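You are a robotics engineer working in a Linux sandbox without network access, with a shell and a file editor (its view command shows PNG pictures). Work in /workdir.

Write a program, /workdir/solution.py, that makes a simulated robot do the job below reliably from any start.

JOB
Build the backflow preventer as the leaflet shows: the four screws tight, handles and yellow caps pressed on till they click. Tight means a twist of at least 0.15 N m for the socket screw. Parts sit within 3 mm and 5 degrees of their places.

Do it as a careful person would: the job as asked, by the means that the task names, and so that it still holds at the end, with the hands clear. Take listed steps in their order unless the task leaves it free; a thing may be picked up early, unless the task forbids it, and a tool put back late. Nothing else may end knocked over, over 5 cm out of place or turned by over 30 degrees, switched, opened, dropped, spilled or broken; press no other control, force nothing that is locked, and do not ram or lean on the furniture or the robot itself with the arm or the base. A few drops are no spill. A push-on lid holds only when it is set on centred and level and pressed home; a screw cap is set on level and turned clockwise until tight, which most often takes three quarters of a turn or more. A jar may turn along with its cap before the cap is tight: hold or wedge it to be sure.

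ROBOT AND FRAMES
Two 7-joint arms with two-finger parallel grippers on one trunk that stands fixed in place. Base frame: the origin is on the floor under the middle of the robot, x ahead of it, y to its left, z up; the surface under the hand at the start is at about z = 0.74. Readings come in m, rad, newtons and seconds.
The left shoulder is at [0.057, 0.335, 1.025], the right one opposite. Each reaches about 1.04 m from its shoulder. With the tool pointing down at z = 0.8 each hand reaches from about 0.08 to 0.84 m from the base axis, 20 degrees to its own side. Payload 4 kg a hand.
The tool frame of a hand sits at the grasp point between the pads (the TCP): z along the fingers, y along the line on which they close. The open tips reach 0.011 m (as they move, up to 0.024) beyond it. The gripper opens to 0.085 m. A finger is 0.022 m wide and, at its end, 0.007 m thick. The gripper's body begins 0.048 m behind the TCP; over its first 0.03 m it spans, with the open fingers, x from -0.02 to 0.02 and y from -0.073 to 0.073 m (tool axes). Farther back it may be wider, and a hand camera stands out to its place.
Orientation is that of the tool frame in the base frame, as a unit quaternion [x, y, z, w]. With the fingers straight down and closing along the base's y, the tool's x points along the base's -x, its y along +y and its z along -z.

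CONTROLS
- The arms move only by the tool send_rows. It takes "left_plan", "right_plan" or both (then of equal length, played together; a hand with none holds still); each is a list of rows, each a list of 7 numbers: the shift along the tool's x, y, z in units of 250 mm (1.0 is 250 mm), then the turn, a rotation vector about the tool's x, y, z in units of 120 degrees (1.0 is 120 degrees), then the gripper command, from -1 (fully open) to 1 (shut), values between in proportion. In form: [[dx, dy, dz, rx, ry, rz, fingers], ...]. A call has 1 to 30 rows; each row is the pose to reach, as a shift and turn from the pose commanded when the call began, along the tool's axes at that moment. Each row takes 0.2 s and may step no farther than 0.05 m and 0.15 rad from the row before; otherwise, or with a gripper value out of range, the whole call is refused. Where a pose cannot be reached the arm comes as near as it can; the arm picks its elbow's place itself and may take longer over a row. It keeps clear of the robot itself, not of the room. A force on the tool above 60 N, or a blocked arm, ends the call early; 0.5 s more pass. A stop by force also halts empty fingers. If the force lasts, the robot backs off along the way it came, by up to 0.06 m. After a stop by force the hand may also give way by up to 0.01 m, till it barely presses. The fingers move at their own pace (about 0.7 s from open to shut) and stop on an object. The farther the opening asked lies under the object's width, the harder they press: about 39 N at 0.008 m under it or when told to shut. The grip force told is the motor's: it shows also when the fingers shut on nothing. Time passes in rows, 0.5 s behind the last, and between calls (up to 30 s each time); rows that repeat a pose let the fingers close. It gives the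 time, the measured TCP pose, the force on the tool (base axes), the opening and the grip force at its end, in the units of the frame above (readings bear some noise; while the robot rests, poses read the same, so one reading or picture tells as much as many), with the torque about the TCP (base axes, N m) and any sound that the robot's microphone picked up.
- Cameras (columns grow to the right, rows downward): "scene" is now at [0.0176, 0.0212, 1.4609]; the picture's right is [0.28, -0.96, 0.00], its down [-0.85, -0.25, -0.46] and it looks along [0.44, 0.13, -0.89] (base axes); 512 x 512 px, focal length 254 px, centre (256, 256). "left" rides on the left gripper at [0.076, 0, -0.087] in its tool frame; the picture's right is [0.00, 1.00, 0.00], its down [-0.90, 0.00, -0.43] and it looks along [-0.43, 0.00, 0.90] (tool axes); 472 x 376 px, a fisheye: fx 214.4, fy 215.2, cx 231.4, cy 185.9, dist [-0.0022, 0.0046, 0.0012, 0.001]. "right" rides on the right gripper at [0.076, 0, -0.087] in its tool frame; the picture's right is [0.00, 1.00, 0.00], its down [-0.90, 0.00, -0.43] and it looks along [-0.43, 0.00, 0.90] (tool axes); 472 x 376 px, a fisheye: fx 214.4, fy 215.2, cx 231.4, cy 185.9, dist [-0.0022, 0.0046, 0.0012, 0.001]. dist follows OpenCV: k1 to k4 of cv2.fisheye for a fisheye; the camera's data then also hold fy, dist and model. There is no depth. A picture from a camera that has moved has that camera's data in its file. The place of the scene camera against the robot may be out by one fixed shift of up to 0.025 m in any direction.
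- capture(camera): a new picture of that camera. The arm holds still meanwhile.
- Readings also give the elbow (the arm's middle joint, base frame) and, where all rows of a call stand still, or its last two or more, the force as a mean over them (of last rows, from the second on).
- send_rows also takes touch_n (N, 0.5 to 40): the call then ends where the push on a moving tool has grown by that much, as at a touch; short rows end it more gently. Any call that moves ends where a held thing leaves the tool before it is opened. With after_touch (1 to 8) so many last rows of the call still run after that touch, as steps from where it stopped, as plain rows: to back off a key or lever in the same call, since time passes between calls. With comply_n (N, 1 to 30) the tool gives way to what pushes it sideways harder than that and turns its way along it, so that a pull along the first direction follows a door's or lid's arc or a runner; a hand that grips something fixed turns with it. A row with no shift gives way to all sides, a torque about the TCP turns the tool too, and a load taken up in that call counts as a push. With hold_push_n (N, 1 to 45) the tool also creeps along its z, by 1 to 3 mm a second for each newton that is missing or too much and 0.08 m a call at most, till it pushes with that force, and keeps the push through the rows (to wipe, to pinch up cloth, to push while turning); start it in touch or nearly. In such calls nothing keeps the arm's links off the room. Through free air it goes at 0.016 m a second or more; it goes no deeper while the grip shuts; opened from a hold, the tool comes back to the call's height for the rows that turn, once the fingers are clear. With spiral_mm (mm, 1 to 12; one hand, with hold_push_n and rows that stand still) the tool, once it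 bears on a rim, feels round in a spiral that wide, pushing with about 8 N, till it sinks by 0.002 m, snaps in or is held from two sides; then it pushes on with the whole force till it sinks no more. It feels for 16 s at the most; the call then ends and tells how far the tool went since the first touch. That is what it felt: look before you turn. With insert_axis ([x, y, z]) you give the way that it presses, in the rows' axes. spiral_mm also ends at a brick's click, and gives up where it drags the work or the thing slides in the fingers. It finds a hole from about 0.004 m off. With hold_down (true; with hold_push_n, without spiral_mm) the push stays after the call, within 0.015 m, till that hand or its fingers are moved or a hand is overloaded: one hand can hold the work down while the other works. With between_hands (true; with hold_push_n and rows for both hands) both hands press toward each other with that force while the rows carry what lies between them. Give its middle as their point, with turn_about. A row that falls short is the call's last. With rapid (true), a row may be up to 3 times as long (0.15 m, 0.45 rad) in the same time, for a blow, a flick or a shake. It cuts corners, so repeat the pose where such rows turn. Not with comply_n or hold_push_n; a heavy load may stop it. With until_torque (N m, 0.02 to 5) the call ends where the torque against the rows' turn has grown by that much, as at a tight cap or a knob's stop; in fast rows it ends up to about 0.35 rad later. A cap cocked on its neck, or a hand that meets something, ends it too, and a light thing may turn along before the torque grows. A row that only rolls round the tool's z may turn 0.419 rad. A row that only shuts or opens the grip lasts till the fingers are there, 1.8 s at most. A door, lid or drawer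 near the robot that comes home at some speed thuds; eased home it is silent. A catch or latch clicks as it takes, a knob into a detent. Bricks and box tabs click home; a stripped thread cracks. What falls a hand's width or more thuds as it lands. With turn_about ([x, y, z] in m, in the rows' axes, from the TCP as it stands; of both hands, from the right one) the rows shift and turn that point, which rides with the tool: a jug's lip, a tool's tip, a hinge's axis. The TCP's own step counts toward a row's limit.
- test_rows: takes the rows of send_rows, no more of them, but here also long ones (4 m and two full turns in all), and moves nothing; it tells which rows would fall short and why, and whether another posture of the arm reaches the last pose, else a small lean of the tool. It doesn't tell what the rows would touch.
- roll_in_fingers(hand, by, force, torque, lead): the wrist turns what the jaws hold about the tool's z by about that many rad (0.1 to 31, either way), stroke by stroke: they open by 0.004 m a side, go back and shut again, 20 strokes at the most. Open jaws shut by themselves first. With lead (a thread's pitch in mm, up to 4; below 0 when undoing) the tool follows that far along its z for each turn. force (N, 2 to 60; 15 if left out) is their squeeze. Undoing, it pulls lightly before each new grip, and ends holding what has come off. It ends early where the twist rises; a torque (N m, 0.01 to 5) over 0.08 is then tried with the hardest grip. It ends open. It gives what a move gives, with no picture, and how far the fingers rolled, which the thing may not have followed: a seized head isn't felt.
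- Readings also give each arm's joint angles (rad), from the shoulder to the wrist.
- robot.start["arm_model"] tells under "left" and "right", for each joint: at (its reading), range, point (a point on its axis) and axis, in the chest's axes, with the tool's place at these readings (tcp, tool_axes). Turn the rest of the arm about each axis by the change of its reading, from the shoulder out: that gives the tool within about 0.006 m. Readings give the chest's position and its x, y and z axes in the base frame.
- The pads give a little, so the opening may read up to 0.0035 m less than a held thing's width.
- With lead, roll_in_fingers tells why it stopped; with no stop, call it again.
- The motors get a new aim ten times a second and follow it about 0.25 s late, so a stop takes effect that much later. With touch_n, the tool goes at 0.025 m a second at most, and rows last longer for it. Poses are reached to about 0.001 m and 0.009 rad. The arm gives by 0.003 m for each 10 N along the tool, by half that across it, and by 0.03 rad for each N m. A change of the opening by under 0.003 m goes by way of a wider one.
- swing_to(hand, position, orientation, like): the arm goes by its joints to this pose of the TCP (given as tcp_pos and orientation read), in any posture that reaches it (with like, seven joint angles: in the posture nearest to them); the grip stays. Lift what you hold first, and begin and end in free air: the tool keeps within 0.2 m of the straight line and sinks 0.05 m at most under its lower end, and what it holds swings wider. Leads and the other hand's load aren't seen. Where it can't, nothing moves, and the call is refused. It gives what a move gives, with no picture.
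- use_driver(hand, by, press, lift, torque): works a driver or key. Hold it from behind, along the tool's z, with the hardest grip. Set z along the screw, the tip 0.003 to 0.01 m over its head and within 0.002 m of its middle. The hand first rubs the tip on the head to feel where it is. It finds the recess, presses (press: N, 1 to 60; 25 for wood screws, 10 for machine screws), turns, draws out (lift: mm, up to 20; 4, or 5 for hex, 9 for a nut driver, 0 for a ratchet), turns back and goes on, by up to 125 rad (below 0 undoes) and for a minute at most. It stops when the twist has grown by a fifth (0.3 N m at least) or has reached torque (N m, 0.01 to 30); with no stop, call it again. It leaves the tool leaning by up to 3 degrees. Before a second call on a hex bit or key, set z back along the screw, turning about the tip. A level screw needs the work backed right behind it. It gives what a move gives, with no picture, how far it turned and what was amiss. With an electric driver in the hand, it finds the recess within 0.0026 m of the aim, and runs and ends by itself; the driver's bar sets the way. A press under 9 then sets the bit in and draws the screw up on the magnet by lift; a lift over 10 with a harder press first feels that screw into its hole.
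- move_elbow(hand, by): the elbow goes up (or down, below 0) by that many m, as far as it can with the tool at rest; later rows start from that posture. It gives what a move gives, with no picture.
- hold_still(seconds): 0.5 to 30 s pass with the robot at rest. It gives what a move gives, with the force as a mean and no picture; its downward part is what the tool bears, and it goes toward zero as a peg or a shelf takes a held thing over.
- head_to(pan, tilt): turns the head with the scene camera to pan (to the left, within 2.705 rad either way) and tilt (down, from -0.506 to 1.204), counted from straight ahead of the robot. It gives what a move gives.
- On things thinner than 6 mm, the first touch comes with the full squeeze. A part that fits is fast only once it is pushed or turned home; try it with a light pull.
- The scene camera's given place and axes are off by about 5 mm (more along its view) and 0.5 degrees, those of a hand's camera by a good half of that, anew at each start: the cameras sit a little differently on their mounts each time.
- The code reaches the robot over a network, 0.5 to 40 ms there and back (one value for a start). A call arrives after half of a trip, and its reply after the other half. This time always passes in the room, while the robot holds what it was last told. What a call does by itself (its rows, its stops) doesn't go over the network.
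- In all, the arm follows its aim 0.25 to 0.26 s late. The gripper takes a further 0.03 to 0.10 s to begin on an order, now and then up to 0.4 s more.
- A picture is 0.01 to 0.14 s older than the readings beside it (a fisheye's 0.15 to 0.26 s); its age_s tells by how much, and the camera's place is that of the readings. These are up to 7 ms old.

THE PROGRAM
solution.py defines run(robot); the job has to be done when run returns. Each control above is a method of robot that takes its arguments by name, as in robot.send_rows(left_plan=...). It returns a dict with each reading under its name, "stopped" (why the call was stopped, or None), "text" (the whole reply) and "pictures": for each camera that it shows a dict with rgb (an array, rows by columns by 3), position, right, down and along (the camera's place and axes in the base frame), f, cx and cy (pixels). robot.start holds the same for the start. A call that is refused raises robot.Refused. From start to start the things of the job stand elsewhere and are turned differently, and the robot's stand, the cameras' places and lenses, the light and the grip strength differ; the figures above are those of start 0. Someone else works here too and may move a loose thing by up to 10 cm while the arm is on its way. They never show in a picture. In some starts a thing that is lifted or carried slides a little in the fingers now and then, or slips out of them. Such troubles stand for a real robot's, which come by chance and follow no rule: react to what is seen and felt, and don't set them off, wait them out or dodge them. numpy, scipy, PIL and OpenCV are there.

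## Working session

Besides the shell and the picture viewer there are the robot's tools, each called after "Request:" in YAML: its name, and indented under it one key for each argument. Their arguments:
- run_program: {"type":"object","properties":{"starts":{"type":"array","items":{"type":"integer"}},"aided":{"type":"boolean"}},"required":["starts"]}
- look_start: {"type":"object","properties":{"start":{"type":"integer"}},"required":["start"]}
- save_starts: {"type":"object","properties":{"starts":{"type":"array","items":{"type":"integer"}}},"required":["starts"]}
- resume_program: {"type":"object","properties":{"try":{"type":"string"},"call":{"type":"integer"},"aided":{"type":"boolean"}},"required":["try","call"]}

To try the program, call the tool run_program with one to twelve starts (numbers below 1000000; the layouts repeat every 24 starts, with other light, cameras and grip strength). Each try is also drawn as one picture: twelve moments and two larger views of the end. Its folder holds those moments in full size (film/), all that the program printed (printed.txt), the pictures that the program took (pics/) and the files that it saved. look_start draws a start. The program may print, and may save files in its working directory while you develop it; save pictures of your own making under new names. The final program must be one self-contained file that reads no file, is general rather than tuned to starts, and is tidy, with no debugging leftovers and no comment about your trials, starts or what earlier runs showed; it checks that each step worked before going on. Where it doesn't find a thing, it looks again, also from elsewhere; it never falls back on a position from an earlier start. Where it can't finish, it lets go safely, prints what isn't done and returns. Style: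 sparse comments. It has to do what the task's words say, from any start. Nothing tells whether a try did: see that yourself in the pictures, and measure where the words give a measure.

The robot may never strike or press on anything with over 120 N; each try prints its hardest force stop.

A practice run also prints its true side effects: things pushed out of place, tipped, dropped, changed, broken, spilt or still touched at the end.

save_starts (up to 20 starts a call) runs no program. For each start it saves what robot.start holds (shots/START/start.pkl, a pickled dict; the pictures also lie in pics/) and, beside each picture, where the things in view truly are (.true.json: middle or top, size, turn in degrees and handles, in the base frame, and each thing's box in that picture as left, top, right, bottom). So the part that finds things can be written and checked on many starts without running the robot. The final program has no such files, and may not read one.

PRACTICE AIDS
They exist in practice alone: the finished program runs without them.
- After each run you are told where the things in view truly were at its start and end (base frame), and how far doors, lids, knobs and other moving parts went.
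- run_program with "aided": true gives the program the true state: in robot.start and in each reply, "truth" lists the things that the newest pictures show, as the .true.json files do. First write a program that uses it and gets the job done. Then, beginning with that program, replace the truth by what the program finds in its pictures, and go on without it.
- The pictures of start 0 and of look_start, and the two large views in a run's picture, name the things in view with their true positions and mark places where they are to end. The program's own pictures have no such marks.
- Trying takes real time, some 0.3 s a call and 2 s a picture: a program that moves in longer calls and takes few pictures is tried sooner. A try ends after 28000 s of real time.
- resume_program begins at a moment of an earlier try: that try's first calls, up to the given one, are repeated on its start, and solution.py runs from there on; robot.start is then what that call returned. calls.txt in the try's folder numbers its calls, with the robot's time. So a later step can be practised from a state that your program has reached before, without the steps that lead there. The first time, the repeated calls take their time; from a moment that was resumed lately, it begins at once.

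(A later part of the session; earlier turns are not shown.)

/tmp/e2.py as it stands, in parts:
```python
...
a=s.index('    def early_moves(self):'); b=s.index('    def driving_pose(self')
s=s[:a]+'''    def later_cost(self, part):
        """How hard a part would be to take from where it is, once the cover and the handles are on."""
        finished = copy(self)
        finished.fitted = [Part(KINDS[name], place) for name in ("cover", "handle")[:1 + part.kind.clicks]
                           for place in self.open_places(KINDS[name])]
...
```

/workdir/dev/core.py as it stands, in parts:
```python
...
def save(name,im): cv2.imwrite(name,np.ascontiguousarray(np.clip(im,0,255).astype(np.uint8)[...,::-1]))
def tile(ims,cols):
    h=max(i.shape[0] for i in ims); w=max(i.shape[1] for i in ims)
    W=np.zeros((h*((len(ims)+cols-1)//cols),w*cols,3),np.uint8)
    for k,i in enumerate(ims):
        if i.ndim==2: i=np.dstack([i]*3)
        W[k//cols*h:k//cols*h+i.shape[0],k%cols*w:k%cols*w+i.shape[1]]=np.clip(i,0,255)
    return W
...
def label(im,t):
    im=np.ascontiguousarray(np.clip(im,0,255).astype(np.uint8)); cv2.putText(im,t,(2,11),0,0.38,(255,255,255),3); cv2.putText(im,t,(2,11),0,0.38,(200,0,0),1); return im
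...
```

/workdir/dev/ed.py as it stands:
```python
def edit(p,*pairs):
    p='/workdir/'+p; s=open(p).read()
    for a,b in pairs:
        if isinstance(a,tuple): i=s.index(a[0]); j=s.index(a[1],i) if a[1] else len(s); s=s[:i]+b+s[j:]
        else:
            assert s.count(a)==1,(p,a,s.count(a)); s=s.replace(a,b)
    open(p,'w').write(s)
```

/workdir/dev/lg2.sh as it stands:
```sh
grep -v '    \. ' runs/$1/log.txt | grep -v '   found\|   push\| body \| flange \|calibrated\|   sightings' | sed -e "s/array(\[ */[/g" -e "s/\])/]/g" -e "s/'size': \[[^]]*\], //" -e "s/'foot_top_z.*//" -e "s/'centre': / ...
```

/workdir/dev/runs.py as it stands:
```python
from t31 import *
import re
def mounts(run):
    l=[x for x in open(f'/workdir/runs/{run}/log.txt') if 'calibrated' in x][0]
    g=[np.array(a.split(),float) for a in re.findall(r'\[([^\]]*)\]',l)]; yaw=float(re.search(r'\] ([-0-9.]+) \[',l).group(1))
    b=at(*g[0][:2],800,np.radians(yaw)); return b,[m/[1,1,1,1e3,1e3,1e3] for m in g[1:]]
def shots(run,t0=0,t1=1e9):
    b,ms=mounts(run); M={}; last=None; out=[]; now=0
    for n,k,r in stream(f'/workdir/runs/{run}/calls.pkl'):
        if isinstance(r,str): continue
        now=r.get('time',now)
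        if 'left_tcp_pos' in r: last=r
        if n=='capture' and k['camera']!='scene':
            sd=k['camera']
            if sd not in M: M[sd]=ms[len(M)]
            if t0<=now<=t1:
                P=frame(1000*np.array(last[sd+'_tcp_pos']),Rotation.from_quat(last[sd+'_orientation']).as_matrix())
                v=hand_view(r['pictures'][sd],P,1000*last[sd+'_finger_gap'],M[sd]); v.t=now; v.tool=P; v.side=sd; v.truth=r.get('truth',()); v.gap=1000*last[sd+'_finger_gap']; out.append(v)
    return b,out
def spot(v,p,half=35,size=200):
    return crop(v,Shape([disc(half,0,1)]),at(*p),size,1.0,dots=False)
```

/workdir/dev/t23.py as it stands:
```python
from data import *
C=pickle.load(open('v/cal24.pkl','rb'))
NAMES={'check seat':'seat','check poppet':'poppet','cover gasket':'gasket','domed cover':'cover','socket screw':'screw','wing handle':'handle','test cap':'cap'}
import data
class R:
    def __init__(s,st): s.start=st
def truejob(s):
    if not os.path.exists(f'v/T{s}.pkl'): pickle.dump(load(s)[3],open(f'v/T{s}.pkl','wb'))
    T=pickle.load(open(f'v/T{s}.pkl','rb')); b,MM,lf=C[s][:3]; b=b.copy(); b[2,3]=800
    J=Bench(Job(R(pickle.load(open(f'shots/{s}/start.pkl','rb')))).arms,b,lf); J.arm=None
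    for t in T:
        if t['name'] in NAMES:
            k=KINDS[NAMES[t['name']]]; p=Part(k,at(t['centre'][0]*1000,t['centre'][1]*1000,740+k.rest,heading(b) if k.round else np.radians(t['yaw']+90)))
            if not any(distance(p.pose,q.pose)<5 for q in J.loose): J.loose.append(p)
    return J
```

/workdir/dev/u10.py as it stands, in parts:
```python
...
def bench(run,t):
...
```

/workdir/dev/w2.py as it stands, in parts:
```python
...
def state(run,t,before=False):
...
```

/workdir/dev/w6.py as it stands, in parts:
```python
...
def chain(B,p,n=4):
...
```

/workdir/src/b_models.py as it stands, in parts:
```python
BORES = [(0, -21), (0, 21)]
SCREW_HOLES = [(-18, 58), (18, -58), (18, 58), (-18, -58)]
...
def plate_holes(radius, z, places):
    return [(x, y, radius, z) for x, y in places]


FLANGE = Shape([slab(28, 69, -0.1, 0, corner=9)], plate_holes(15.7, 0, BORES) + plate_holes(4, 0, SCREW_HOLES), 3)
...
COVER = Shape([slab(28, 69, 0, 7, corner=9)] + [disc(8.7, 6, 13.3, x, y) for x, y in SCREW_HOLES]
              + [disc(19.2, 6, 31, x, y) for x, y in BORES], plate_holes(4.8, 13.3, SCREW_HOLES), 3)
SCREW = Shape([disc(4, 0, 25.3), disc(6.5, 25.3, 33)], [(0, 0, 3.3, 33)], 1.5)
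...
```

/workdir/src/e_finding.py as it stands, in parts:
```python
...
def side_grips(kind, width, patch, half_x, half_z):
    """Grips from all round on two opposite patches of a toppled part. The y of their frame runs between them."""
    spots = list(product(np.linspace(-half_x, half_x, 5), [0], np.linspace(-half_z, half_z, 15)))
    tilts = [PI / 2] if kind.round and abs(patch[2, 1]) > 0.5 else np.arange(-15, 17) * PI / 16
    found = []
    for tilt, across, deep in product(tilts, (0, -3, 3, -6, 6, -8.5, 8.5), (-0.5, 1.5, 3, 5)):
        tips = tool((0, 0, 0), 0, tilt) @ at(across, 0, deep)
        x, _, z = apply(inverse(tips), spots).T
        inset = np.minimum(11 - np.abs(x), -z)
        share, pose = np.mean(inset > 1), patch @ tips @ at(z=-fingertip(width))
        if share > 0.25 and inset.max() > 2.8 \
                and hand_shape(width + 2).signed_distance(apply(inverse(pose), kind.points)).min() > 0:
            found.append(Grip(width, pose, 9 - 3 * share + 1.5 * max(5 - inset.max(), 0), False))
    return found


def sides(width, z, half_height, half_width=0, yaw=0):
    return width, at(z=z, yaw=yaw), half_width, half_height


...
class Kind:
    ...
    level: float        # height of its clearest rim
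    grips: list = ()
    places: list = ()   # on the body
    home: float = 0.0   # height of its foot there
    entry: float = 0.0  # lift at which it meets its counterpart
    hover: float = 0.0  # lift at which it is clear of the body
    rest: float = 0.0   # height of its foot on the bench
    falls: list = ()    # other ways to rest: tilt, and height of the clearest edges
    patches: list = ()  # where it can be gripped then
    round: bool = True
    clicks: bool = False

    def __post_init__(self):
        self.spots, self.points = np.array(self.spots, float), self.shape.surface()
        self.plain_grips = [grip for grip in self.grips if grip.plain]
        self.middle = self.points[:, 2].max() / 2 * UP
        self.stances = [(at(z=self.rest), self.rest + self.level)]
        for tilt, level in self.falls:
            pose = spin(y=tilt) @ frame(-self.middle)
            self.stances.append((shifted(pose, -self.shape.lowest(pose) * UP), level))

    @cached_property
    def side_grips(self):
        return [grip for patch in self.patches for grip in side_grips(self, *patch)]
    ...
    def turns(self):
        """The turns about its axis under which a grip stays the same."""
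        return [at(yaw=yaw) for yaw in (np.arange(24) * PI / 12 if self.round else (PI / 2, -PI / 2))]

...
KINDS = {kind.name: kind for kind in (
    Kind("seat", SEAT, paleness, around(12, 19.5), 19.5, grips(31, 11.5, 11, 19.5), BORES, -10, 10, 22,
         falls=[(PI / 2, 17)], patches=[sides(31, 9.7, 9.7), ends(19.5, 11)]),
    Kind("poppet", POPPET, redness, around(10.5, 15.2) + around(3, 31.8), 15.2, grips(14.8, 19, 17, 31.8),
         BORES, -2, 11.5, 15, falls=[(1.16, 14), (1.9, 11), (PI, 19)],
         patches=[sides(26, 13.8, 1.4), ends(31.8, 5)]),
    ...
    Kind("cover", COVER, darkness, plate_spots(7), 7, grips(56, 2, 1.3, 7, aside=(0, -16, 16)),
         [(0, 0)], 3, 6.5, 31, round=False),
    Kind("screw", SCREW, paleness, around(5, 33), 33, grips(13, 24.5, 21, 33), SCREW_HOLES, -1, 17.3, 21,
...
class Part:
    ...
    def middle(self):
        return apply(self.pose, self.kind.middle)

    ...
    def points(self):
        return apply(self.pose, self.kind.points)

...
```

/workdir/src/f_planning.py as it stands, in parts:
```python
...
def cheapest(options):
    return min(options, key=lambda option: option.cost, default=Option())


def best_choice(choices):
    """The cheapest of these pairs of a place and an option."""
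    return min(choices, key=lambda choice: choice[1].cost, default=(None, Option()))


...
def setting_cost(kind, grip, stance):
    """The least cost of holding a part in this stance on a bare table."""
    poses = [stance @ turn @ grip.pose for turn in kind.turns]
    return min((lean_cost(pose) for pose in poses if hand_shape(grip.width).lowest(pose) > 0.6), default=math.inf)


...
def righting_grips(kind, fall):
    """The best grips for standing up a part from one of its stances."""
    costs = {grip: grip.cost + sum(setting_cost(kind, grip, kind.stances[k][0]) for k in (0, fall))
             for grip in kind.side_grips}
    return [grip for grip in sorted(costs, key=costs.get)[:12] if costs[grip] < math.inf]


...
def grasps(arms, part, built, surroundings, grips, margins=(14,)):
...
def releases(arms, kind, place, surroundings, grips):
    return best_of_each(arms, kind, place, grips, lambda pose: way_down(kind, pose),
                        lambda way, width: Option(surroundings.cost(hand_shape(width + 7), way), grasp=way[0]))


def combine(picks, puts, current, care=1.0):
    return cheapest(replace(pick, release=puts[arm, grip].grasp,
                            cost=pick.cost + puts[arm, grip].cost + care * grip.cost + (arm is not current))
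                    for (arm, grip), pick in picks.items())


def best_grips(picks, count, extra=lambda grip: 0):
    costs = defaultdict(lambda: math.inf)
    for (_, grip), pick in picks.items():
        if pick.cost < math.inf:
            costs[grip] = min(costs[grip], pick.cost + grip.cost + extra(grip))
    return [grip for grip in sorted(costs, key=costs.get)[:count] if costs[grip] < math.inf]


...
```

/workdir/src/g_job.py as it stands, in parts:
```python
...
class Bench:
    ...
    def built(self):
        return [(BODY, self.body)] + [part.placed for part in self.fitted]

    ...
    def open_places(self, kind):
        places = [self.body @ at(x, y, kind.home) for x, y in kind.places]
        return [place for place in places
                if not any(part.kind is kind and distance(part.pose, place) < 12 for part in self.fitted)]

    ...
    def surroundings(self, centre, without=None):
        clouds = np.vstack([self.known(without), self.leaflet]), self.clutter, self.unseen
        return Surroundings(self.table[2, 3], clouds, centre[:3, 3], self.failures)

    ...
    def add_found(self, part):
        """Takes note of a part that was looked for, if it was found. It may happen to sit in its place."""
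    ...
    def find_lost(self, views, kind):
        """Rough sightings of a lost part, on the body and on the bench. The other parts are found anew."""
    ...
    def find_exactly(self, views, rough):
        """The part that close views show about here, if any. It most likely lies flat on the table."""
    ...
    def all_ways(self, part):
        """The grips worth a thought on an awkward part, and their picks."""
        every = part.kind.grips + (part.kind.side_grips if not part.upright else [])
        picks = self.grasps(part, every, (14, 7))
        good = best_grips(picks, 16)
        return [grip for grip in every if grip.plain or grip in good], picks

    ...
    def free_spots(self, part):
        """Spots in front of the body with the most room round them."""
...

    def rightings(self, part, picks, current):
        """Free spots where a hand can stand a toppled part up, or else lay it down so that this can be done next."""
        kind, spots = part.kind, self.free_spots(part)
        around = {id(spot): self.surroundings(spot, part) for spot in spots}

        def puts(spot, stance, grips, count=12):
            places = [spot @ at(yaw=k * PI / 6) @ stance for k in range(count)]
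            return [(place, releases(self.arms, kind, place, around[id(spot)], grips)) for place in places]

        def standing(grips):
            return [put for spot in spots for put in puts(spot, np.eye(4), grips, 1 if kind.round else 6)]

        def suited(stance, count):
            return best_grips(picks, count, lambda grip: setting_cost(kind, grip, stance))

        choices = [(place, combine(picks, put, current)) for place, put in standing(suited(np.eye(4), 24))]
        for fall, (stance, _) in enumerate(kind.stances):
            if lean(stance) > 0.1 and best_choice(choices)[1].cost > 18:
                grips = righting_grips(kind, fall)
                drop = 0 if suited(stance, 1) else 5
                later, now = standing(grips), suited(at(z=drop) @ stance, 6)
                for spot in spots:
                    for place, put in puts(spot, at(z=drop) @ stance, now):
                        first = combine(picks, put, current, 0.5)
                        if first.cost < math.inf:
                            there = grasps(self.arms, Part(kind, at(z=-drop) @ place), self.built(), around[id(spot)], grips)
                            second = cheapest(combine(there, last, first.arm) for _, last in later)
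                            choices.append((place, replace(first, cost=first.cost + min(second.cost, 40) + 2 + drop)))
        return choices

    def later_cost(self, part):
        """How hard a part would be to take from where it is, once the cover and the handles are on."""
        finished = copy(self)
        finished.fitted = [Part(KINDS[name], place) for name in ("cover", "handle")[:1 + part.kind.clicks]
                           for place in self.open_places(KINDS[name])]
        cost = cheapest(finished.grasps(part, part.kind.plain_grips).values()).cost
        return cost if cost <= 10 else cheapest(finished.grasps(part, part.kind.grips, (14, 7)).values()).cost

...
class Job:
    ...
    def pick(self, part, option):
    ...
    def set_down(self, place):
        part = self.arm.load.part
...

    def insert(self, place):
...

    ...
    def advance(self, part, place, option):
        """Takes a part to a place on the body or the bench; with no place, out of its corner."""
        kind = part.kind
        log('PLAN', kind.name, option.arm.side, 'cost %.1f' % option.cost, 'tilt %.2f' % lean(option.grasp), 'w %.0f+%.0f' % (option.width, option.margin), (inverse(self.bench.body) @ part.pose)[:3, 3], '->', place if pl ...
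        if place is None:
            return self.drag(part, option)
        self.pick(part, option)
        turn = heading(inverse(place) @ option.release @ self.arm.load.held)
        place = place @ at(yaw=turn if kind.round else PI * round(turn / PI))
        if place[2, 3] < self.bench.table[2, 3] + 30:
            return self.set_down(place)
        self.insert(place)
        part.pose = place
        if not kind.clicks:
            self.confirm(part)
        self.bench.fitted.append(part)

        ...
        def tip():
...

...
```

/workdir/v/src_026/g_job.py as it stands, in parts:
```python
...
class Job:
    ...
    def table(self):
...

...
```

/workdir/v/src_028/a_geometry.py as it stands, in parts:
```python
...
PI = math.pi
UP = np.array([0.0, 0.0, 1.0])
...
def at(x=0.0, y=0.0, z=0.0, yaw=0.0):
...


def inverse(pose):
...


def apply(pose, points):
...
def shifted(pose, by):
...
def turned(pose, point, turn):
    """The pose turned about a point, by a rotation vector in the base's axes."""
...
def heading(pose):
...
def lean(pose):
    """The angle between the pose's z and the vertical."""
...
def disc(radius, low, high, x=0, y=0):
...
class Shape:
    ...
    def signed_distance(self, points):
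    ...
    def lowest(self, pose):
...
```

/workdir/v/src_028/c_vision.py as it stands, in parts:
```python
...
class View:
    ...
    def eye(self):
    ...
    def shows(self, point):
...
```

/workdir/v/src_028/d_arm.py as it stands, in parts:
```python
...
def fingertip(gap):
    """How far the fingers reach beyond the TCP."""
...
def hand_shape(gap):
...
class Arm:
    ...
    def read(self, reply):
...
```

```bash
cd /workdir && grep -n 'PLAN cover' -A22 runs/028_start42/log.txt | cut -c1-260 | head -40; for r in runs/026_* runs/028_*; do echo $r $(grep -h 'TROUBLE' $r/log.txt | sed -e 's/ #[0-9]* TROUBLE//' -e 's/@[0-9]*//' | head -3 | tr '\n' ';'); done
```

```text
194: 277.4 #148 PLAN cover right cost 1.9 tilt 0.00 w 56+14 [-218.71  193.71  -60.  ] -> [0. 0. 3.] tilt 0.00 @622
195- 278.9 #149     . send_rows l 3  [593.6  81.9 914.5] gap 63.0 grip 0.0 F [-0.3, 0.0, 0.0] T [0.01, 0.01, 0.0] q [0.6  0.88 0.09 0.95 0.19 1.46 0.99] 
196- 283.4 #150     . send_rows l 20  [ 399.6  580.2 1003.1] gap 63.0 grip 0.0 F [0.0, 0.1, 0.3] T [0.04, -0.03, -0.01] q [-0.15  0.35  0.68  1.64 -0.23  1.24  0.24] 
197- 288.8 #151     . send_rows r 20  [379.  170.  914.3] gap 70.0 grip 0.0 F [0.4, -0.5, 0.0] T [0.0, 0.02, -0.02] q [ 0.88  0.8  -0.27  1.11  0.2   1.26 -0.02] 
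198- 290.1 #152     . send_rows r 3  [375.1 283.1 914.4] gap 70.0 grip 0.2 F [0.0, -0.3, -0.7] T [0.02, 0.01, 0.02] q [ 1.04  1.12 -0.28  0.42  0.25  1.62  0.21] 
199- 295.9 #153     . send_rows r 11 {'touch_n': 7} [375.4 284.5 811.1] gap 70.0 grip 0.1 F [0.1, 0.2, 0.2] T [0.0, -0.01, 0.0] q [ 1.02  1.17 -0.27  0.65  0.26  1.34  0.18] 
200- 295.9 #154     . capture right
201- 295.9 #154    close look 0.42 [-0.64  0.67] -0.4
202- 298.9 #155     . send_rows r 10 {'touch_n': 5} [375.7 285.2 763.1] gap 70.0 grip 0.0 F [-0.3, 0.6, -0.2] T [0.01, 0.01, 0.03] q [ 1.02  1.23 -0.26  0.69  0.26  1.25  0.17] 
203- 299.6 #156     . send_rows r 1  [374.4 284.1 761.6] gap 70.0 grip 0.1 F [0.5, 0.0, -0.5] T [0.05, -0.03, 0.02] q [ 1.02  1.22 -0.26  0.7   0.26  1.24  0.16] 
204- 300.4 #157     . send_rows r 1  [376.2 283.9 761.9] gap 70.0 grip 0.0 F [0.1, 0.4, 0.5] T [-0.01, 0.0, 0.04] q [ 1.02  1.22 -0.26  0.69  0.26  1.25  0.17] 
205- 301.1 #158     . send_rows r 1  [374.9 284.6 760.7] gap 70.0 grip 0.1 F [0.4, -0.5, -0.2] T [-0.01, 0.03, 0.01] q [ 1.02  1.23 -0.26  0.69  0.26  1.24  0.16] 
206- 301.8 #159     . send_rows r 1  [375.  284.6 760.6] gap 70.0 grip 0.1 F [-0.1, -0.4, 0.2] T [-0.03, 0.01, -0.02] q [ 1.02  1.23 -0.26  0.69  0.26  1.24  0.16] 
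207- 302.6 #160     . send_rows r 1  [375.3 283.5 762.1] gap 70.0 grip 0.1 F [-0.1, 0.3, 0.0] T [0.03, 0.01, 0.02] q [ 1.02  1.22 -0.26  0.7   0.26  1.24  0.16] 
208- 304.0 #161     . send_rows r 1  [375.1 284.2 762.1] gap 56.0 grip 34.8 F [-1.3, 0.1, 1.2] T [0.13, -0.11, -0.04] q [ 1.02  1.22 -0.26  0.69  0.26  1.25  0.16] 
209- 305.9 #162     . send_rows r 7  [375.5 284.2 812. ] gap 56.0 grip 34.3 F [-0.2, 0.0, -1.3] T [-0.02, 0.0, -0.01] q [ 1.02  1.17 -0.26  0.65  0.25  1.34  0.17] 
210- 307.1 #163     . send_rows r 3  [375.8 282.9 849.7] gap 56.0 grip 34.5 F [0.1, 0.2, -1.5] T [0.01, 0.01, -0.01] q [ 1.03  1.14 -0.27  0.6   0.24  1.42  0.18] 
211- 308.9 #164     . send_rows r 12  [469.8 200.7 876.8] gap 0.3 grip 27.5 F [3.1, -1.5, 0.1] T [0.17, 0.24, 0.03] q [ 0.82  1.04 -0.29  0.72  0.25  1.4   0.42] stopped in row 7 (right hand): the held thing left the tool; the commanded pose is now the measure
212- 310.2 #165     . send_rows r 1  [466.4 202.4 876.3] gap 63.5 grip 0.0 F [0.3, 0.4, 0.0] T [0.02, 0.0, 0.03] q [ 0.83  1.04 -0.29  0.72  0.25  1.4   0.42] 
213- 310.2 #165 TROUBLE the cover slipped out of the fingers @658
214- 311.2 #166     . hold_still r 0 {'seconds': 0.5} [466.4 202.5 876.2] gap 63.5 grip 0.0 F [-0.3, 0.2, 0.1] T [0.01, 0.0, 0.0] q [ 0.83  1.04 -0.29  0.72  0.25  1.4   0.42] 
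215- 312.2 #167     . hold_still r 0 {'seconds': 0.5} [466.4 202.5 876.2] gap 63.5 grip 0.1 F [0.3, 0.7, -0.6] T [0.03, 0.01, 0.02] q [ 0.83  1.04 -0.29  0.72  0.25  1.4   0.42] 
216- 313.4 #168     . send_rows r 3  [465.1 202.7 915.1] gap 63.5 grip 0.0 F [-0.2, -0.8, -0.7] T [0.0, 0.04, -0.01] q [ 0.84  1.02 -0.29  0.64  0.24  1.49  0.43] 
runs/026_start12 1188.4 the cap does not go in;1263.5 the cap does not go in;
runs/026_start13 238.7 the fingers missed the poppet;
runs/026_start15 1429.1 the handle does not go in;1509.5 the handle does not go in;1586.6 the handle does not go in;
runs/026_start16 360.9 the left arm was stopped: stopped in row 7 (left hand): the held thing left the tool; the commanded pose is now the measured one; 426.9 no screw was found; 446.1 no screw was found;
runs/026_start17 1324.7 the left arm was stopped: stopped in row 9 (left hand): the held thing left the tool; the commanded pose is now the measured one;1393.2 the cap does not go in;1470.5 the cap does not go in;
runs/026_start19
runs/026_start21 305.9 the right arm was stopped: stopped in row 5 (right hand): the held thing left the tool; the commanded pose is now the measured one; 307.1 no cover was found; 327.1 no cover was found;
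runs/026_start23 1054.9 the left arm was stopped: stopped in row 2 (left hand): the held thing left the tool; the commanded pose is now the measured one;1157.5 no handle was found;1216.0 the handle is not where it was;
runs/026_start24 309.7 the cover slipped out;1134.0 the left arm was stopped: stopped in row 6 (left hand): the arm was blocked (hand on something outside); the commanded pose is now the measured one;1164.6 the left arm was stopped: stopped in row 6 (left hand): the arm was blocked (hand on something outside); the commanded pose is now the measured one;
runs/026_start26 212.7 the fingers missed the seat;
runs/026_start33 1317.4 no hand can take a cap to its place;1345.4 no hand can take a cap to its place;1345.4 no hand can take a cap to its place;
runs/026_start34 455.0 something is in the fingers' way; 462.6 the right arm fell short;
runs/028_start36 141.1 the fingers missed the seat ;
runs/028_start37 167.1 the fingers missed the seat ;
runs/028_start38 424.4 the cover slipped out of the fingers ;1795.0 a screw did not come tight ;2013.8 the key in its block is not where it was ;
runs/028_start39
runs/028_start40
runs/028_start41
runs/028_start42 310.2 the cover slipped out of the fingers ; 623.5 a cover was not found ;
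runs/028_start43
runs/028_start44 292.5 something is in the hand's way ;1473.2 no hand can take a cap to its place ;1776.2 no hand can take a cap to its place ;
runs/028_start45 1370.8 the key slipped out of the fingers ;1387.9 the fingers missed the key in its block ;1454.1 a key in its block was not found ;
runs/028_start46
runs/028_start47 1401.6 something is in the hand's way ;
```

```bash
cd /workdir && bash dev/lg2.sh 028_start42 230 | sed -n '/slipped/,$p' | head -24; cat > dev/k6.py <<'EOF'
from w2 import *
b,V=shots('028_start42',310,460)
ims=[]
for v in V:
    T=[x for x in v.truth if x['name']=='domed cover']
    if T:
        c=np.array(T[0]['centre'])*1000
        if v.shows(c): ims.append(label(spot(v,c,65,300),'%.0f'%v.t)); last=T[0]
print(last)
b,V=shots('028_start42',0,300)
for v in V[:8]+V[-3:]:
    T=[x for x in v.truth if x['name']=='domed cover']
    if T:
        c=np.array(T[0]['centre'])*1000
        if v.shows(c): ims.append(label(spot(v,c,65,300),'%.0f'%v.t))
ims=[(255*(i/255.)**0.6) for i in ims]
save('v/a.png',tile(ims[:10]+ims[-5:],5))
EOF
timeout 550 python3 dev/k6.py
```

```text
 310.2 TROUBLE the cover slipped out of the fingers @658
 336.2 SIGHTING cover 0.31 [356.79 205.57 755.5 ] [0. 0. 1.] @740
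 flat 0.18/1054 [353.7 194.4 755.5] 1.00 
 prop 0.15/840 [357.9 199.7 780.8] 1.00 
 prop 0.14/933 [356.3 199.9 773.3] 1.00 
 flat 0.13/1042 [351.4 207.2 755.5] 1.00 
 prop 0.10/920 [361.2 200.3 773.6] 0.91
 406.1 EXAMINED cover 4 None TRUE {[0.358, 0.199, 0.756], 'yaw': -83.0, 'tilt': 179, 
 443.6 SIGHTING cover 0.23 [355.33 201.89 755.5 ] [0. 0. 1.] @996
 flat 0.20/1074 [355. 195.7 755.5] 1.00 
 flat 0.18/1062 [354.2 201.1 755.5] 1.00 
 prop 0.15/929 [356.9 198.9 774.1] 1.00 
 prop 0.14/838 [357.8 199.8 780.8] 1.00 
 prop 0.13/920 [361.6 198. 773.6] 0.91
 513.5 EXAMINED cover 4 None TRUE {[0.358, 0.199, 0.756], 'yaw': -83.0, 'tilt': 179, 
 553.7 SIGHTING cover 0.29 [354.81 207.16 755.5 ] [0. 0. 1.] @1296
 flat 0.17/1072 [354. 194.7 755.5] 1.00 
 flat 0.14/1070 [352.6 207.8 755.5] 1.00 
 prop 0.14/955 [356.2 200.2 773.5] 1.00 
 prop 0.13/864 [357.9 199.8 780.9] 1.00 
 prop 0.11/958 [361.2 199.1 772.8] 0.91
 623.5 EXAMINED cover 4 None TRUE {[0.358, 0.199, 0.756], 'yaw': -83.0, 'tilt': 179, 
 623.5 TROUBLE a cover was not found @1403
{'name': 'domed cover', 'centre': [0.358, 0.199, 0.756], 'size': [0.138, 0.056, 0.032], 'yaw': -83.0, 'tilt': 179, 'foot_top_z': [0.74, 0.773]}
```

View /workdir/v/a.png

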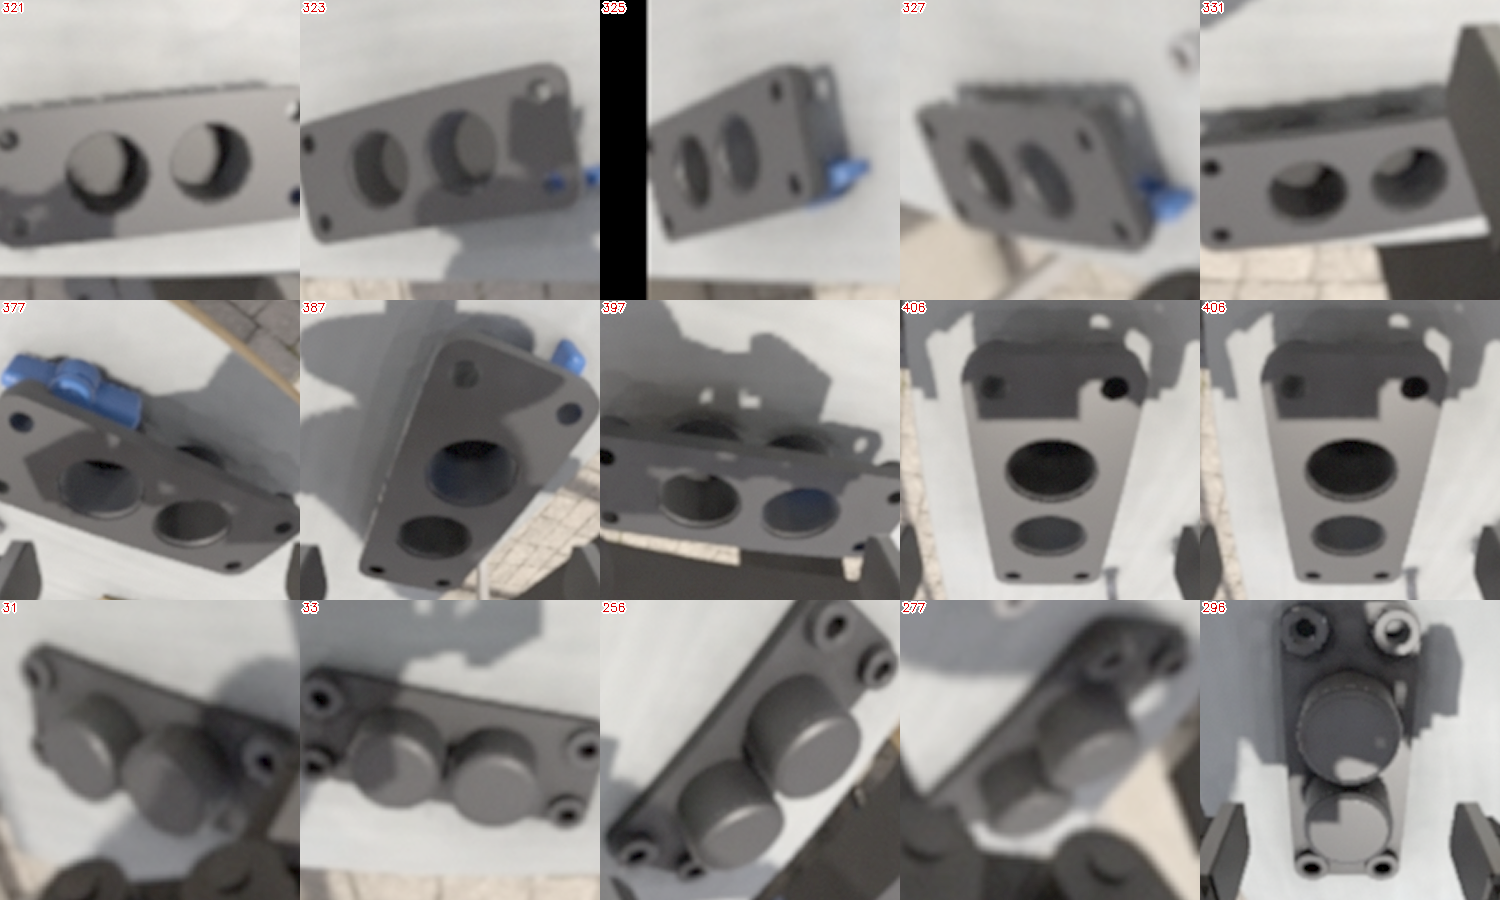

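```bash
cd /workdir && cat > /tmp/e3.py <<'EOF'
import sys; sys.path.insert(0,'dev')
from ed import edit
edit('src/b_models.py',
 ('''              + [disc(19.2, 6, 31, x, y) for x, y in BORES], plate_holes(4.8, 13.3, SCREW_HOLES), 3)''',
  '''              + [disc(19.2, 6, 31, x, y) for x, y in BORES], plate_holes(4.8, 13.3, SCREW_HOLES) + FLANGE.holes, 3)'''))
edit('src/e_finding.py',
 ('''                and hand_shape(width + 2).signed_distance(apply(inverse(pose), kind.points)).min() > 0:''',
  '''                and hand_shape(width + 2).signed_distance(apply(inverse(kind.turns[0] @ pose), kind.points)).min() > 0:'''),
 ('''def sides(width, z, half_height, half_width=0, yaw=0):
    return width, at(z=z, yaw=yaw), half_width, half_height''','''def sides(width, z, half_height, half_width=0, yaw=0, aside=0):
    return width, at(aside, 0, z, yaw), half_width, half_height'''),
 ('''    patches: list = ()  # where it can be gripped then
''','''    patches: list = ()  # where it can be gripped then
    leans: list = ()    # tilts about an end from which it settles upright
'''),
 ('''            self.stances.append((shifted(pose, -self.shape.lowest(pose) * UP), level))
''','''            self.stances.append((shifted(pose, -self.shape.lowest(pose) * UP), level))
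        end = self.points[:, 1].max() * np.array([0, 1, 0])
        self.landings = [turned(np.eye(4), -np.sign(tilt) * end, (tilt, 0, 0)) for tilt in (0, *self.leans)]
'''),
 ('''         [(0, 0)], 3, 6.5, 31, round=False),''','''         [(0, 0)], 3, 6.5, 31, falls=[(1.97, 46), (PI, 31)],
         patches=[sides(56, 3.5, 3.5, 8, aside=30), sides(80.4, 22, 7, yaw=PI / 2)], leans=(1, -1), round=False),'''))
edit('src/f_planning.py',
 ('''    costs = {grip: grip.cost + sum(setting_cost(kind, grip, kind.stances[k][0]) for k in (0, fall))
             for grip in kind.side_grips}''','''    costs = {grip: grip.cost + setting_cost(kind, grip, kind.stances[fall][0])
             + min(setting_cost(kind, grip, landing) for landing in kind.landings) for grip in kind.side_grips}'''))
s=open('src/g_job.py').read()
a=s.index('    def rightings(self'); b=s.index('    def later_cost(self')
s=s[:a]+'''    def rightings(self, part, picks, current):
        """Free spots where a hand can stand a toppled part up, or else lay it down so that this can be done next."""
        kind, spots = part.kind, []
        for spot in self.free_spots(part):
            around = self.surroundings(spot, part)
            spots += [(spot @ at(yaw=k * PI / 6), k, around) for k in range(12)
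                      if around.cost(kind.shape, [spot @ at(z=1, yaw=k * PI / 6)]) < 10]

        def puts(stance, grips, count=12):
            return [(spot @ stance, around, releases(self.arms, kind, spot @ stance, around, grips))
                    for spot, k, around in spots if k < count]

        def standing(grips_for):
            return [put for landing in kind.landings for put in puts(landing, grips_for(landing), 1 if kind.round else 6)]

        def suited(stance, count=24):
            return best_grips(picks, count, lambda grip: setting_cost(kind, grip, stance))

        choices = [(place, combine(picks, put, current, extra=6 * lean(place))) for place, _, put in standing(suited)]
        for fall in range(1, len(kind.stances)):
            stance, grips = kind.stances[fall][0], righting_grips(kind, fall)
            if grips and best_choice(choices)[1].cost > 18 + 6 * bool(kind.leans):
                drop = 0 if suited(stance) else 5
                later = standing(lambda landing: grips)
                for place, around, put in puts(at(z=drop) @ stance, suited(at(z=drop) @ stance, 6)):
                    first = combine(picks, put, current, 0.5)
                    if first.cost < math.inf:
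                        there = grasps(self.arms, Part(kind, at(z=-drop) @ place), self.built(), around, grips)
                        second = cheapest(combine(there, last, first.arm, extra=6 * lean(end)) for end, _, last in later)
                        choices.append((place, replace(first, cost=first.cost + min(second.cost, 40) + 2 + drop)))
        return choices

'''+s[b:]
open('src/g_job.py','w').write(s)
edit('src/f_planning.py',
 ('''def combine(picks, puts, current, care=1.0):
    return cheapest(replace(pick, release=puts[arm, grip].grasp,
                            cost=pick.cost + puts[arm, grip].cost + care * grip.cost + (arm is not current))''',
  '''def combine(picks, puts, current, care=1.0, extra=0.0):
    return cheapest(replace(pick, release=puts[arm, grip].grasp,
                            cost=pick.cost + puts[arm, grip].cost + care * grip.cost + (arm is not current) + extra)'''))
edit('src/g_job.py',
 ('        if place[2, 3] < self.bench.table[2, 3] + 30:\n            return self.set_down(place)','        if place[2, 2] < 0.99 or place[2, 3] < self.bench.table[2, 3] + 30:\n            return self.set_down(place)'))
EOF
python3 /tmp/e3.py && bash dev/build.sh && cat dev/w6.py && cat dev/w4.py && cat dev/w9.py
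```

```text
from w2 import *
def posed(K,m,ax,yaw=0):
    ax=np.array(ax,float); ax/=np.linalg.norm(ax)
    return Part(K,at(*m,math.atan2(ax[1],ax[0]) if abs(ax[2])<0.999 else yaw)@spin(y=math.acos(ax[2]))@frame(-K.middle),True)
CASES=[(1,447,'poppet',(375.1,92.1,751.7),(-0.79,-0.51,-0.32)),(0,518,'poppet',(233.5,-68.3,751.7),(-0.79,0.49,-0.32)),(2,561,'handle',(640,68.9,748.3),(-0.68,-0.73,0)),(4,441,'handle',(470.6,-10.9,748.3),(1,0.06,0)),
 (5,404,'cap',(438.4,29,748),(0.33,-0.94,0)),(5,842,'cap',(576,74,748),(0.45,-0.89,0)),(1,229,'seat',(545,111,807),(0.1,-1,0.05)),(7,880,'screw',(515,151,745.6),(0.75,0.66,0.12)),
 (6,243,'gasket',(483.2,84.1,801.6),(0,0,1),np.radians(-11)),(8,241,'gasket',(370.9,230.8,757.7),(-0.08,0,1)),(3,254,'poppet',(381,172,755.9),(0,0,-1)),(2,183,'cap',(683,34,747.8),(0,0,-1)),
 (5,233,'handle',(420.8,-88.4,749.15),(0,0,-1)),(7,432,'screw',(525,183,756.5),(0,0,-1))]
def case(i):
    s,t,k,m,ax,*y=CASES[i]; B=state(f'027_start{s}',t); K=KINDS[k]; p=posed(K,m,ax,*y); B.loose=[q for q in B.loose if q.kind is not K or np.linalg.norm(q.middle-p.middle)>15]; B.add_found(p); return B,p
def chain(B,p,n=4):
    K=p.kind; out=[]; B.loose=[q for q in B.loose if q is p or q.kind is not K or not p.upright]
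    for _ in range(n):
        t0=time.time()
        try: q,place,o=B.plan(K,None)
        except Failed as e: out.append('FAIL'); break
        B.loose.remove(q)
        sg=lambda P: np.degrees(lean(P))*-np.sign(P[2,0])
        out.append('%s %.0f %s w%.0f %.0f>%.0f (%.0fs)'%('drag' if place is None else 'fit' if place[2,3]>770 else 'stand' if place[2,2]>0.99 else 'lay',o.cost,o.arm.side[0],o.width,sg(o.grasp),sg(o.release),time.time()-t0))
        if place is None: p=Part(K,shifted(q.pose,(o.release-o.grasp)[:3,3]),True)
        elif place[2,3]>770 or place[2,2]>0.99 and K.patches: break
        else: p=Part(K,shifted(place,(740-K.shape.lowest(place))*UP),True)
        B.add_found(p)
    return ' | '.join(out)
if __name__=='__main__':
  for i in map(int,sys.argv[1:]):
    B,p=case(i); print(i,CASES[i][2],'%.2f'%p.pose[2,2],(inverse(B.body)@p.pose)[:3,3].round(),len(p.kind.side_grips),chain(B,p),flush=True)
from w1 import *
import os
from w2 import state
import core
for s in sys.argv[1:]:
    s,*ts=s.split(':'); run=s if '_' in s else f'027_start{s}'; b,C=cases(run); seen=[]
    for _,t,k,vs,T in C:
        if ts and not any(abs(t-float(x))<2 for x in ts): continue
        c=np.array(T['centre'])*1000; aim=apply(vs[0].tool,(0,0,55)); near=np.linalg.norm((aim-c)[:2])<45
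        if not ts and any(np.linalg.norm(aim-a)<12 for a in seen): continue
        seen.append(aim); B=state(run,t); K=KINDS[k]
        B.loose=[p for p in B.loose if p.kind is not K or not near or np.linalg.norm(p.middle-c)>20]
        aim=np.mean([apply(v.tool,(0,0,55)) for v in vs],0) if not near else c+(2,-2,0)
        t0=time.time(); core.VERB[0]=VERB[0]=0; out=[]
        import t31; t31.log=lambda *a: out.append(' '.join(map(str,a))); B.find_exactly.__func__.__globals__['log']=t31.log
        p=B.find_exactly(vs,Part(K,at(*(aim-K.middle))))
        print(s,t,k,'true',(c,T['tilt']) if near else 'none','->',p and (p.middle.round(1),round(np.degrees(np.arccos(p.pose[2,2])))),'%.0fs'%(time.time()-t0),*('\n'.join(o.split('\n')[:1+int(os.environ.get('N',3))]).replace('   sightings','') for o in out),flush=True)
# offline find_lost on the first sweep after each drop
from w2 import *
from w1 import NAMES
def drops(run):
    out=[]
    for l in open(f'runs/{run}/log.txt'):
        m=re.match(r' *([0-9.]+) #\d+ (?:DROPPED (\w+)|TROUBLE the (\w+) slipped)',l)
        if m: out.append((float(m.group(1)),m.group(2) or m.group(3)))
    return out
def where(run,t):
    for l in open(f'runs/{run}/log.txt'):
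        m=re.match(r' *([0-9.]+) #\d+ +\. send_rows .*?\[(.*?)\] gap',l)
        if m and float(m.group(1))<=t+0.01: p=np.array(m.group(2).split(),float)
    return p
for s in sys.argv[1:]:
    s,*ts=s.split(':'); run=s if '_' in s else f'027_start{s}'
    for t,k in drops(run):
        if ts and not any(abs(t-float(x))<2 for x in ts): continue
        b,V=shots(run,t,t+40); V=V[:8]; B=state(run,t+1,True); K=KINDS[k]; B.mishap=where(run,t)
        T={tuple(np.round(np.array(x['centre'])*1000)):x['tilt'] for v in V for x in v.truth if NAMES.get(x['name'])==k}
        T={c:a for c,a in T.items() if not any(np.linalg.norm(p.middle-c)<10 for p in B.loose+B.fitted if p.kind is K)}
        t0=time.time(); F=B.find_lost(V,K)
        print(run,t,k,'true',[(list(map(int,c)),a) for c,a in T.items()],'%.0fs'%(time.time()-t0))
        for p in F[:3]: print('    %s %.2f/%.0f'%('*' if any(np.linalg.norm(p.middle-c)<20 for c in T) else ' ',p.score,p.weight),p.middle.round(),p.pose[:3,2],flush=True)
```

```bash
cd /workdir && cat > dev/k7.py <<'EOF'
from w6 import *
run='028_start42'; B=state(run,311,True); K=KINDS['cover']
B.fitted=[Part(KINDS[n],p) for n in ('seat','poppet','gasket') for p in B.open_places(KINDS[n])]
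B.mishap=np.array([466,202,876.])
if sys.argv[1]=='see':
    t0=time.time(); F=B.find_lost(shots(run,311,337)[1][:8],K)
    for p in F[:3]: print('%.2f/%.0f'%(p.score,p.weight),p.middle.round(),p.pose[:3,2],time.time()-t0,flush=True)
    VERB[0]=1; V=shots(run,340,406.05)[1][:4]; print([v.t for v in V])
    p=B.find_exactly(V,F[0]); print(p.middle,p.pose[:3,2],np.degrees(heading(p.pose)),time.time()-t0,flush=True)
    VERB[0]=0; B.add_found(p); print(chain(B,p),flush=True)
else:
    print(len(K.side_grips),[len(righting_grips(K,f)) for f in (1,2)],[(g.width,round(g.cost)) for f in (1,2) for g in righting_grips(K,f)[:3]],flush=True)
    L=list(B.loose)
    for fall,x,y,yaw in ((1,430,60,0.3),(2,430,60,0.0),(2,430,60,1.57),(1,400,200,1.6),(2,480,-30,0.8),(1,480,-30,2.5)):
        p=Part(K,at(x,y,740,yaw)@K.stances[fall][0],True); B.loose=[q for q in L if KDTree(p.points[:,:2]).query(q.middle[:2])[0]>25]; B.add_found(p)
        print(fall,x,y,yaw,chain(B,p),flush=True)
EOF
python3 - <<'EOF'
import re
s=open('/workdir/dev/w6.py').read()
s=s.replace("'fit' if place[2,3]>770 else 'stand' if place[2,2]>0.99 else 'lay'","'fit' if place[2,3]>780 and place[2,2]>0.99 else 'stand' if place[2,2]>0.99 else 'lean' if K.leans and place[2,2]>0.4 else 'lay'").replace("elif place[2,3]>770 or place[2,2]>0.99 and K.patches: break","elif out[-1][:3] in ('fit','lea') or place[2,2]>0.99 and K.patches: break")
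open('/workdir/dev/w6.py','w').write(s)
EOF
export OMP_NUM_THREADS=1 OPENBLAS_NUM_THREADS=1; (timeout 560 python3 dev/k7.py see > o1.txt 2>&1 &) ; timeout 560 python3 dev/k7.py plan > o2.txt 2>&1; cat o1.txt o2.txt
```

```text
944 [12, 12] [(80.4, 6), (80.4, 6), (80.4, 6), (56, 7), (56, 7), (56, 7)]
1 430 60 0.3 lay 21 r w80 12>12 (3s) | stand 14 r w80 45>-67 (1s)
2 430 60 0.0 lean 21 l w56 56>-66 (4s)
2 430 60 1.57 lean 20 r w56 56>-66 (2s)
1 400 200 1.6 lay 47 l w80 34>34 (3s) | lay 46 l w80 34>34 (3s) | lay 46 l w80 34>34 (3s) | lay 46 l w80 34>34 (3s)
2 480 -30 0.8 lean 20 r w56 56>-66 (4s)
1 480 -30 2.5 stand 30 l w80 45>-67 (4s)
```

```bash
cd /workdir && sleep 45; cat o1.txt; cat > dev/k8.py <<'EOF'
from w6 import *
K=KINDS['cover']
for f in (1,2):
  for g in righting_grips(K,f):
    z=g.pose[:3,2]; tip=apply(g.pose,(0,0,fingertip(g.width)))
    print(f,g.width,'%.1f'%g.cost,'from',np.degrees(np.arccos(-z[2])).round(),tip.round(1),'%.1f'%setting_cost(K,g,K.stances[f][0]),[round(setting_cost(K,g,l),1) for l in K.landings], hand_shape(g.width).lowest(K.stances[f][0]@K.turns[0]@g.pose).round(), hand_shape(g.width).lowest(K.stances[f][0]@K.turns[1]@g.pose).round())
print(K.stances[1][0].round(2))
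EOF
python3 dev/k8.py
```

```text
1 80.4 6.0 from 67.0 [-0.  -4.6 20.1] 0.2 [np.float64(2.1), inf, inf] 10.0 -347.0
1 80.4 6.0 from 67.0 [-0.  -5.8 22.9] 0.2 [np.float64(2.1), inf, inf] 7.0 -347.0
1 80.4 6.4 from 67.0 [-0.  -2.8 20.9] 0.2 [np.float64(2.1), inf, inf] 11.0 -349.0
1 80.4 6.4 from 67.0 [-0.  -3.9 23.6] 0.2 [np.float64(2.1), inf, inf] 9.0 -349.0
1 80.4 6.4 from 45.0 [ 0.   3.5 18.5] 2.2 [np.float64(0.2), inf, inf] -338.0 2.0
1 80.4 6.4 from 45.0 [ 0.   1.4 16.3] 2.2 [np.float64(0.2), inf, inf] -339.0 5.0
1 80.4 6.6 from 67.0 [-0.  -5.1 26.4] 0.2 [np.float64(2.1), inf, inf] 7.0 -349.0
1 80.4 6.6 from 67.0 [-0.  -6.9 25.6] 0.2 [np.float64(2.1), inf, inf] 5.0 -347.0
1 80.4 7.0 from 45.0 [ 0.   2.1 19.9] 2.2 [np.float64(0.2), inf, inf] -339.0 3.0
1 80.4 7.0 from 45.0 [ 0.   0.  17.8] 2.2 [np.float64(0.2), inf, inf] -341.0 6.0
1 80.4 7.2 from 67.0 [-0.  -6.  28.7] 0.2 [np.float64(2.1), inf, inf] 5.0 -349.0
1 80.4 7.2 from 67.0 [-0.  -7.9 27.9] 0.2 [np.float64(2.1), inf, inf] 3.0 -347.0
2 56 6.8 from 124.0 [25.8  0.   6.3] 1.2 [inf, np.float64(2.0), np.float64(2.0)] 1.0 1.0
2 56 6.8 from 124.0 [24.2  0.   3.8] 1.2 [inf, np.float64(2.0), np.float64(2.0)] 4.0 4.0
2 56 7.1 from 124.0 [27.5  0.   5.2] 1.2 [inf, np.float64(2.0), np.float64(2.0)] 2.0 2.0
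2 56 7.1 from 124.0 [25.8  0.   2.7] 1.2 [inf, np.float64(2.0), np.float64(2.0)] 5.0 5.0
2 56 7.1 from 112.0 [36.9  0.  -0.1] 2.1 [inf, np.float64(1.1), np.float64(1.1)] 18.0 18.0
2 56 7.2 from 112.0 [33.9  0.   1.9] 2.1 [inf, np.float64(1.1), np.float64(1.1)] 16.0 16.0
2 56 7.3 from 124.0 [22.5  0.   1.3] 1.2 [inf, np.float64(2.0), np.float64(2.0)] 6.0 6.0
2 56 7.4 from 112.0 [32.5  0.   1.3] 2.1 [inf, np.float64(1.1), np.float64(1.1)] 16.0 16.0
2 56 7.4 from 124.0 [28.8  0.   4.3] 1.2 [inf, np.float64(2.0), np.float64(2.0)] 3.0 3.0
2 56 7.5 from 124.0 [27.1  0.   1.8] 1.2 [inf, np.float64(2.0), np.float64(2.0)] 6.0 6.0
2 56 7.5 from 112.0 [35.1  0.  -0.9] 2.1 [inf, np.float64(1.1), np.float64(1.1)] 18.0 18.0
2 56 7.6 from 124.0 [24.2  0.   0.2] 1.2 [inf, np.float64(2.0), np.float64(2.0)] 7.0 7.0
[[ -0.39   0.     0.92 -14.28]
 [  0.     1.     0.     0.  ]
 [ -0.92   0.    -0.39  29.4 ]
 [  0.     0.     0.     1.  ]]
```

```bash
cd /workdir && cat > dev/k9.py <<'EOF'
from w6 import *
run='028_start42'; B=state(run,311,True); K=KINDS['cover']
B.fitted=[Part(KINDS[n],p) for n in ('seat','poppet','gasket') for p in B.open_places(KINDS[n])]
L=list(B.loose)
p=Part(K,at(400,200,740,1.6)@K.stances[1][0],True); B.loose=[q for q in L if KDTree(p.points[:,:2]).query(q.middle[:2])[0]>25]; B.add_found(p)
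print([(q.kind.name,q.middle[:2].round()) for q in B.loose])
for spot in B.free_spots(p):
    around=B.surroundings(spot,p); print(spot[:2,3],[round(around.cost(K.shape,[spot@at(z=1,yaw=k*PI/6)]),1) for k in range(6)])
grips,picks=B.all_ways(p)
print(sorted((round(o.cost,1),a.side,g.width,round(np.degrees(lean(o.grasp)))) for (a,g),o in picks.items() if o.cost<math.inf)[:20])
print(sorted((round(o.cost,1),round(heading(pl),2),pl[:3,3].round().tolist(),round(pl[2,2],2)) for pl,o in B.rightings(p,picks,None) if o.cost<math.inf))
EOF
python3 dev/k9.py; cat o1.txt
```

```text
[('key in its block', array([613., 312.])), ('cap', array([ 406., -147.])), ('cap', array([529., 103.])), ('handle', array([534.,  46.])), ('cap', array([ 577., -149.])), ('screw', array([660., 107.])), ('screw', array([334., -81.])), ('screw', array([419.,  81.])), ('cover', array([400., 200.]))]
[395.01  -0.26] [0, 0, np.float64(1.0), np.float64(1.9), 0, 0]
[349.99  14.68] [0, 0, 0, 0, 0, 0]
[334.94  59.66] [0, 0, 0, 0, 0, 0]
[(np.float64(0.6), 'left', 80.4, 34), (np.float64(0.6), 'left', 80.4, 34), (np.float64(0.6), 'left', 80.4, 34), (np.float64(0.6), 'left', 80.4, 34), (np.float64(0.6), 'left', 80.4, 34), (np.float64(0.6), 'left', 80.4, 34), (np.float64(0.6), 'left', 80.4, 34), (np.float64(0.6), 'left', 80.4, 34), (np.float64(0.6), 'left', 80.4, 34), (np.float64(0.8), 'left', 80.4, 45), (np.float64(0.8), 'left', 80.4, 45), (np.float64(0.8), 'left', 80.4, 45), (np.float64(0.8), 'left', 80.4, 45), (np.float64(0.8), 'left', 80.4, 45), (np.float64(0.8), 'left', 80.4, 45), (np.float64(0.8), 'left', 80.4, 45), (np.float64(0.8), 'left', 80.4, 45), (np.float64(0.8), 'left', 80.4, 45), (np.float64(0.8), 'left', 80.4, 45), (np.float64(0.8), 'left', 80.4, 45)]
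[(np.float64(46.6), -1.05, [343.0, 27.0, 769.0], np.float64(-0.39)), (np.float64(46.7), -1.05, [328.0, 72.0, 769.0], np.float64(-0.39)), (np.float64(46.8), -1.57, [335.0, 74.0, 769.0], np.float64(-0.39)), (np.float64(46.8), -1.57, [350.0, 29.0, 769.0], np.float64(-0.39)), (np.float64(46.8), 0.0, [321.0, 60.0, 769.0], np.float64(-0.39)), (np.float64(46.8), 0.0, [336.0, 15.0, 769.0], np.float64(-0.39)), (np.float64(47.0), -2.09, [342.0, 72.0, 769.0], np.float64(-0.39)), (np.float64(47.0), -2.09, [357.0, 27.0, 769.0], np.float64(-0.39)), (np.float64(47.0), -2.09, [402.0, 12.0, 769.0], np.float64(-0.39)), (np.float64(47.0), 0.52, [323.0, 53.0, 769.0], np.float64(-0.39)), (np.float64(47.0), 0.52, [338.0, 8.0, 769.0], np.float64(-0.39)), (np.float64(47.1), -2.62, [347.0, 67.0, 769.0], np.float64(-0.39)), (np.float64(47.1), -2.62, [362.0, 22.0, 769.0], np.float64(-0.39)), (np.float64(47.1), -2.62, [407.0, 7.0, 769.0], np.float64(-0.39)), (np.float64(47.1), 1.05, [328.0, 47.0, 769.0], np.float64(-0.39)), (np.float64(47.1), 1.05, [343.0, 2.0, 769.0], np.float64(-0.39)), (np.float64(47.1), 1.05, [388.0, -13.0, 769.0], np.float64(-0.39)), (np.float64(47.3), -3.14, [349.0, 60.0, 769.0], np.float64(-0.39)), (np.float64(47.3), -3.14, [364.0, 15.0, 769.0], np.float64(-0.39)), (np.float64(47.3), 1.57, [335.0, 45.0, 769.0], np.float64(-0.39)), (np.float64(47.3), 1.57, [395.0, -15.0, 769.0], np.float64(-0.39)), (np.float64(47.4), -3.14, [409.0, -0.0, 769.0], np.float64(-0.39)), (np.float64(47.4), 1.57, [350.0, 0.0, 769.0], np.float64(-0.39)), (np.float64(48.3), 2.1, [402.0, -13.0, 769.0], np.float64(-0.39)), (np.float64(48.3), 2.62, [407.0, -7.0, 769.0], np.float64(-0.39)), (np.float64(49.4), 2.62, [362.0, 8.0, 769.0], np.float64(-0.39)), (np.float64(49.5), -0.52, [323.0, 67.0, 769.0], np.float64(-0.39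)), (np.float64(49.5), 0.0, [381.0, -0.0, 769.0], np.float64(-0.39)), (np.float64(49.9), -1.57, [395.0, 14.0, 769.0], np.float64(-0.39)), (np.float64(50.8), 0.52, [383.0, -7.0, 769.0], np.float64(-0.39)), (np.float64(57.2), -1.05, [388.0, 12.0, 769.0], np.float64(-0.39)), (np.float64(59.8), -0.52, [383.0, 7.0, 769.0], np.float64(-0.39)), (np.float64(63.9), -0.52, [338.0, 22.0, 769.0], np.float64(-0.39))]
```

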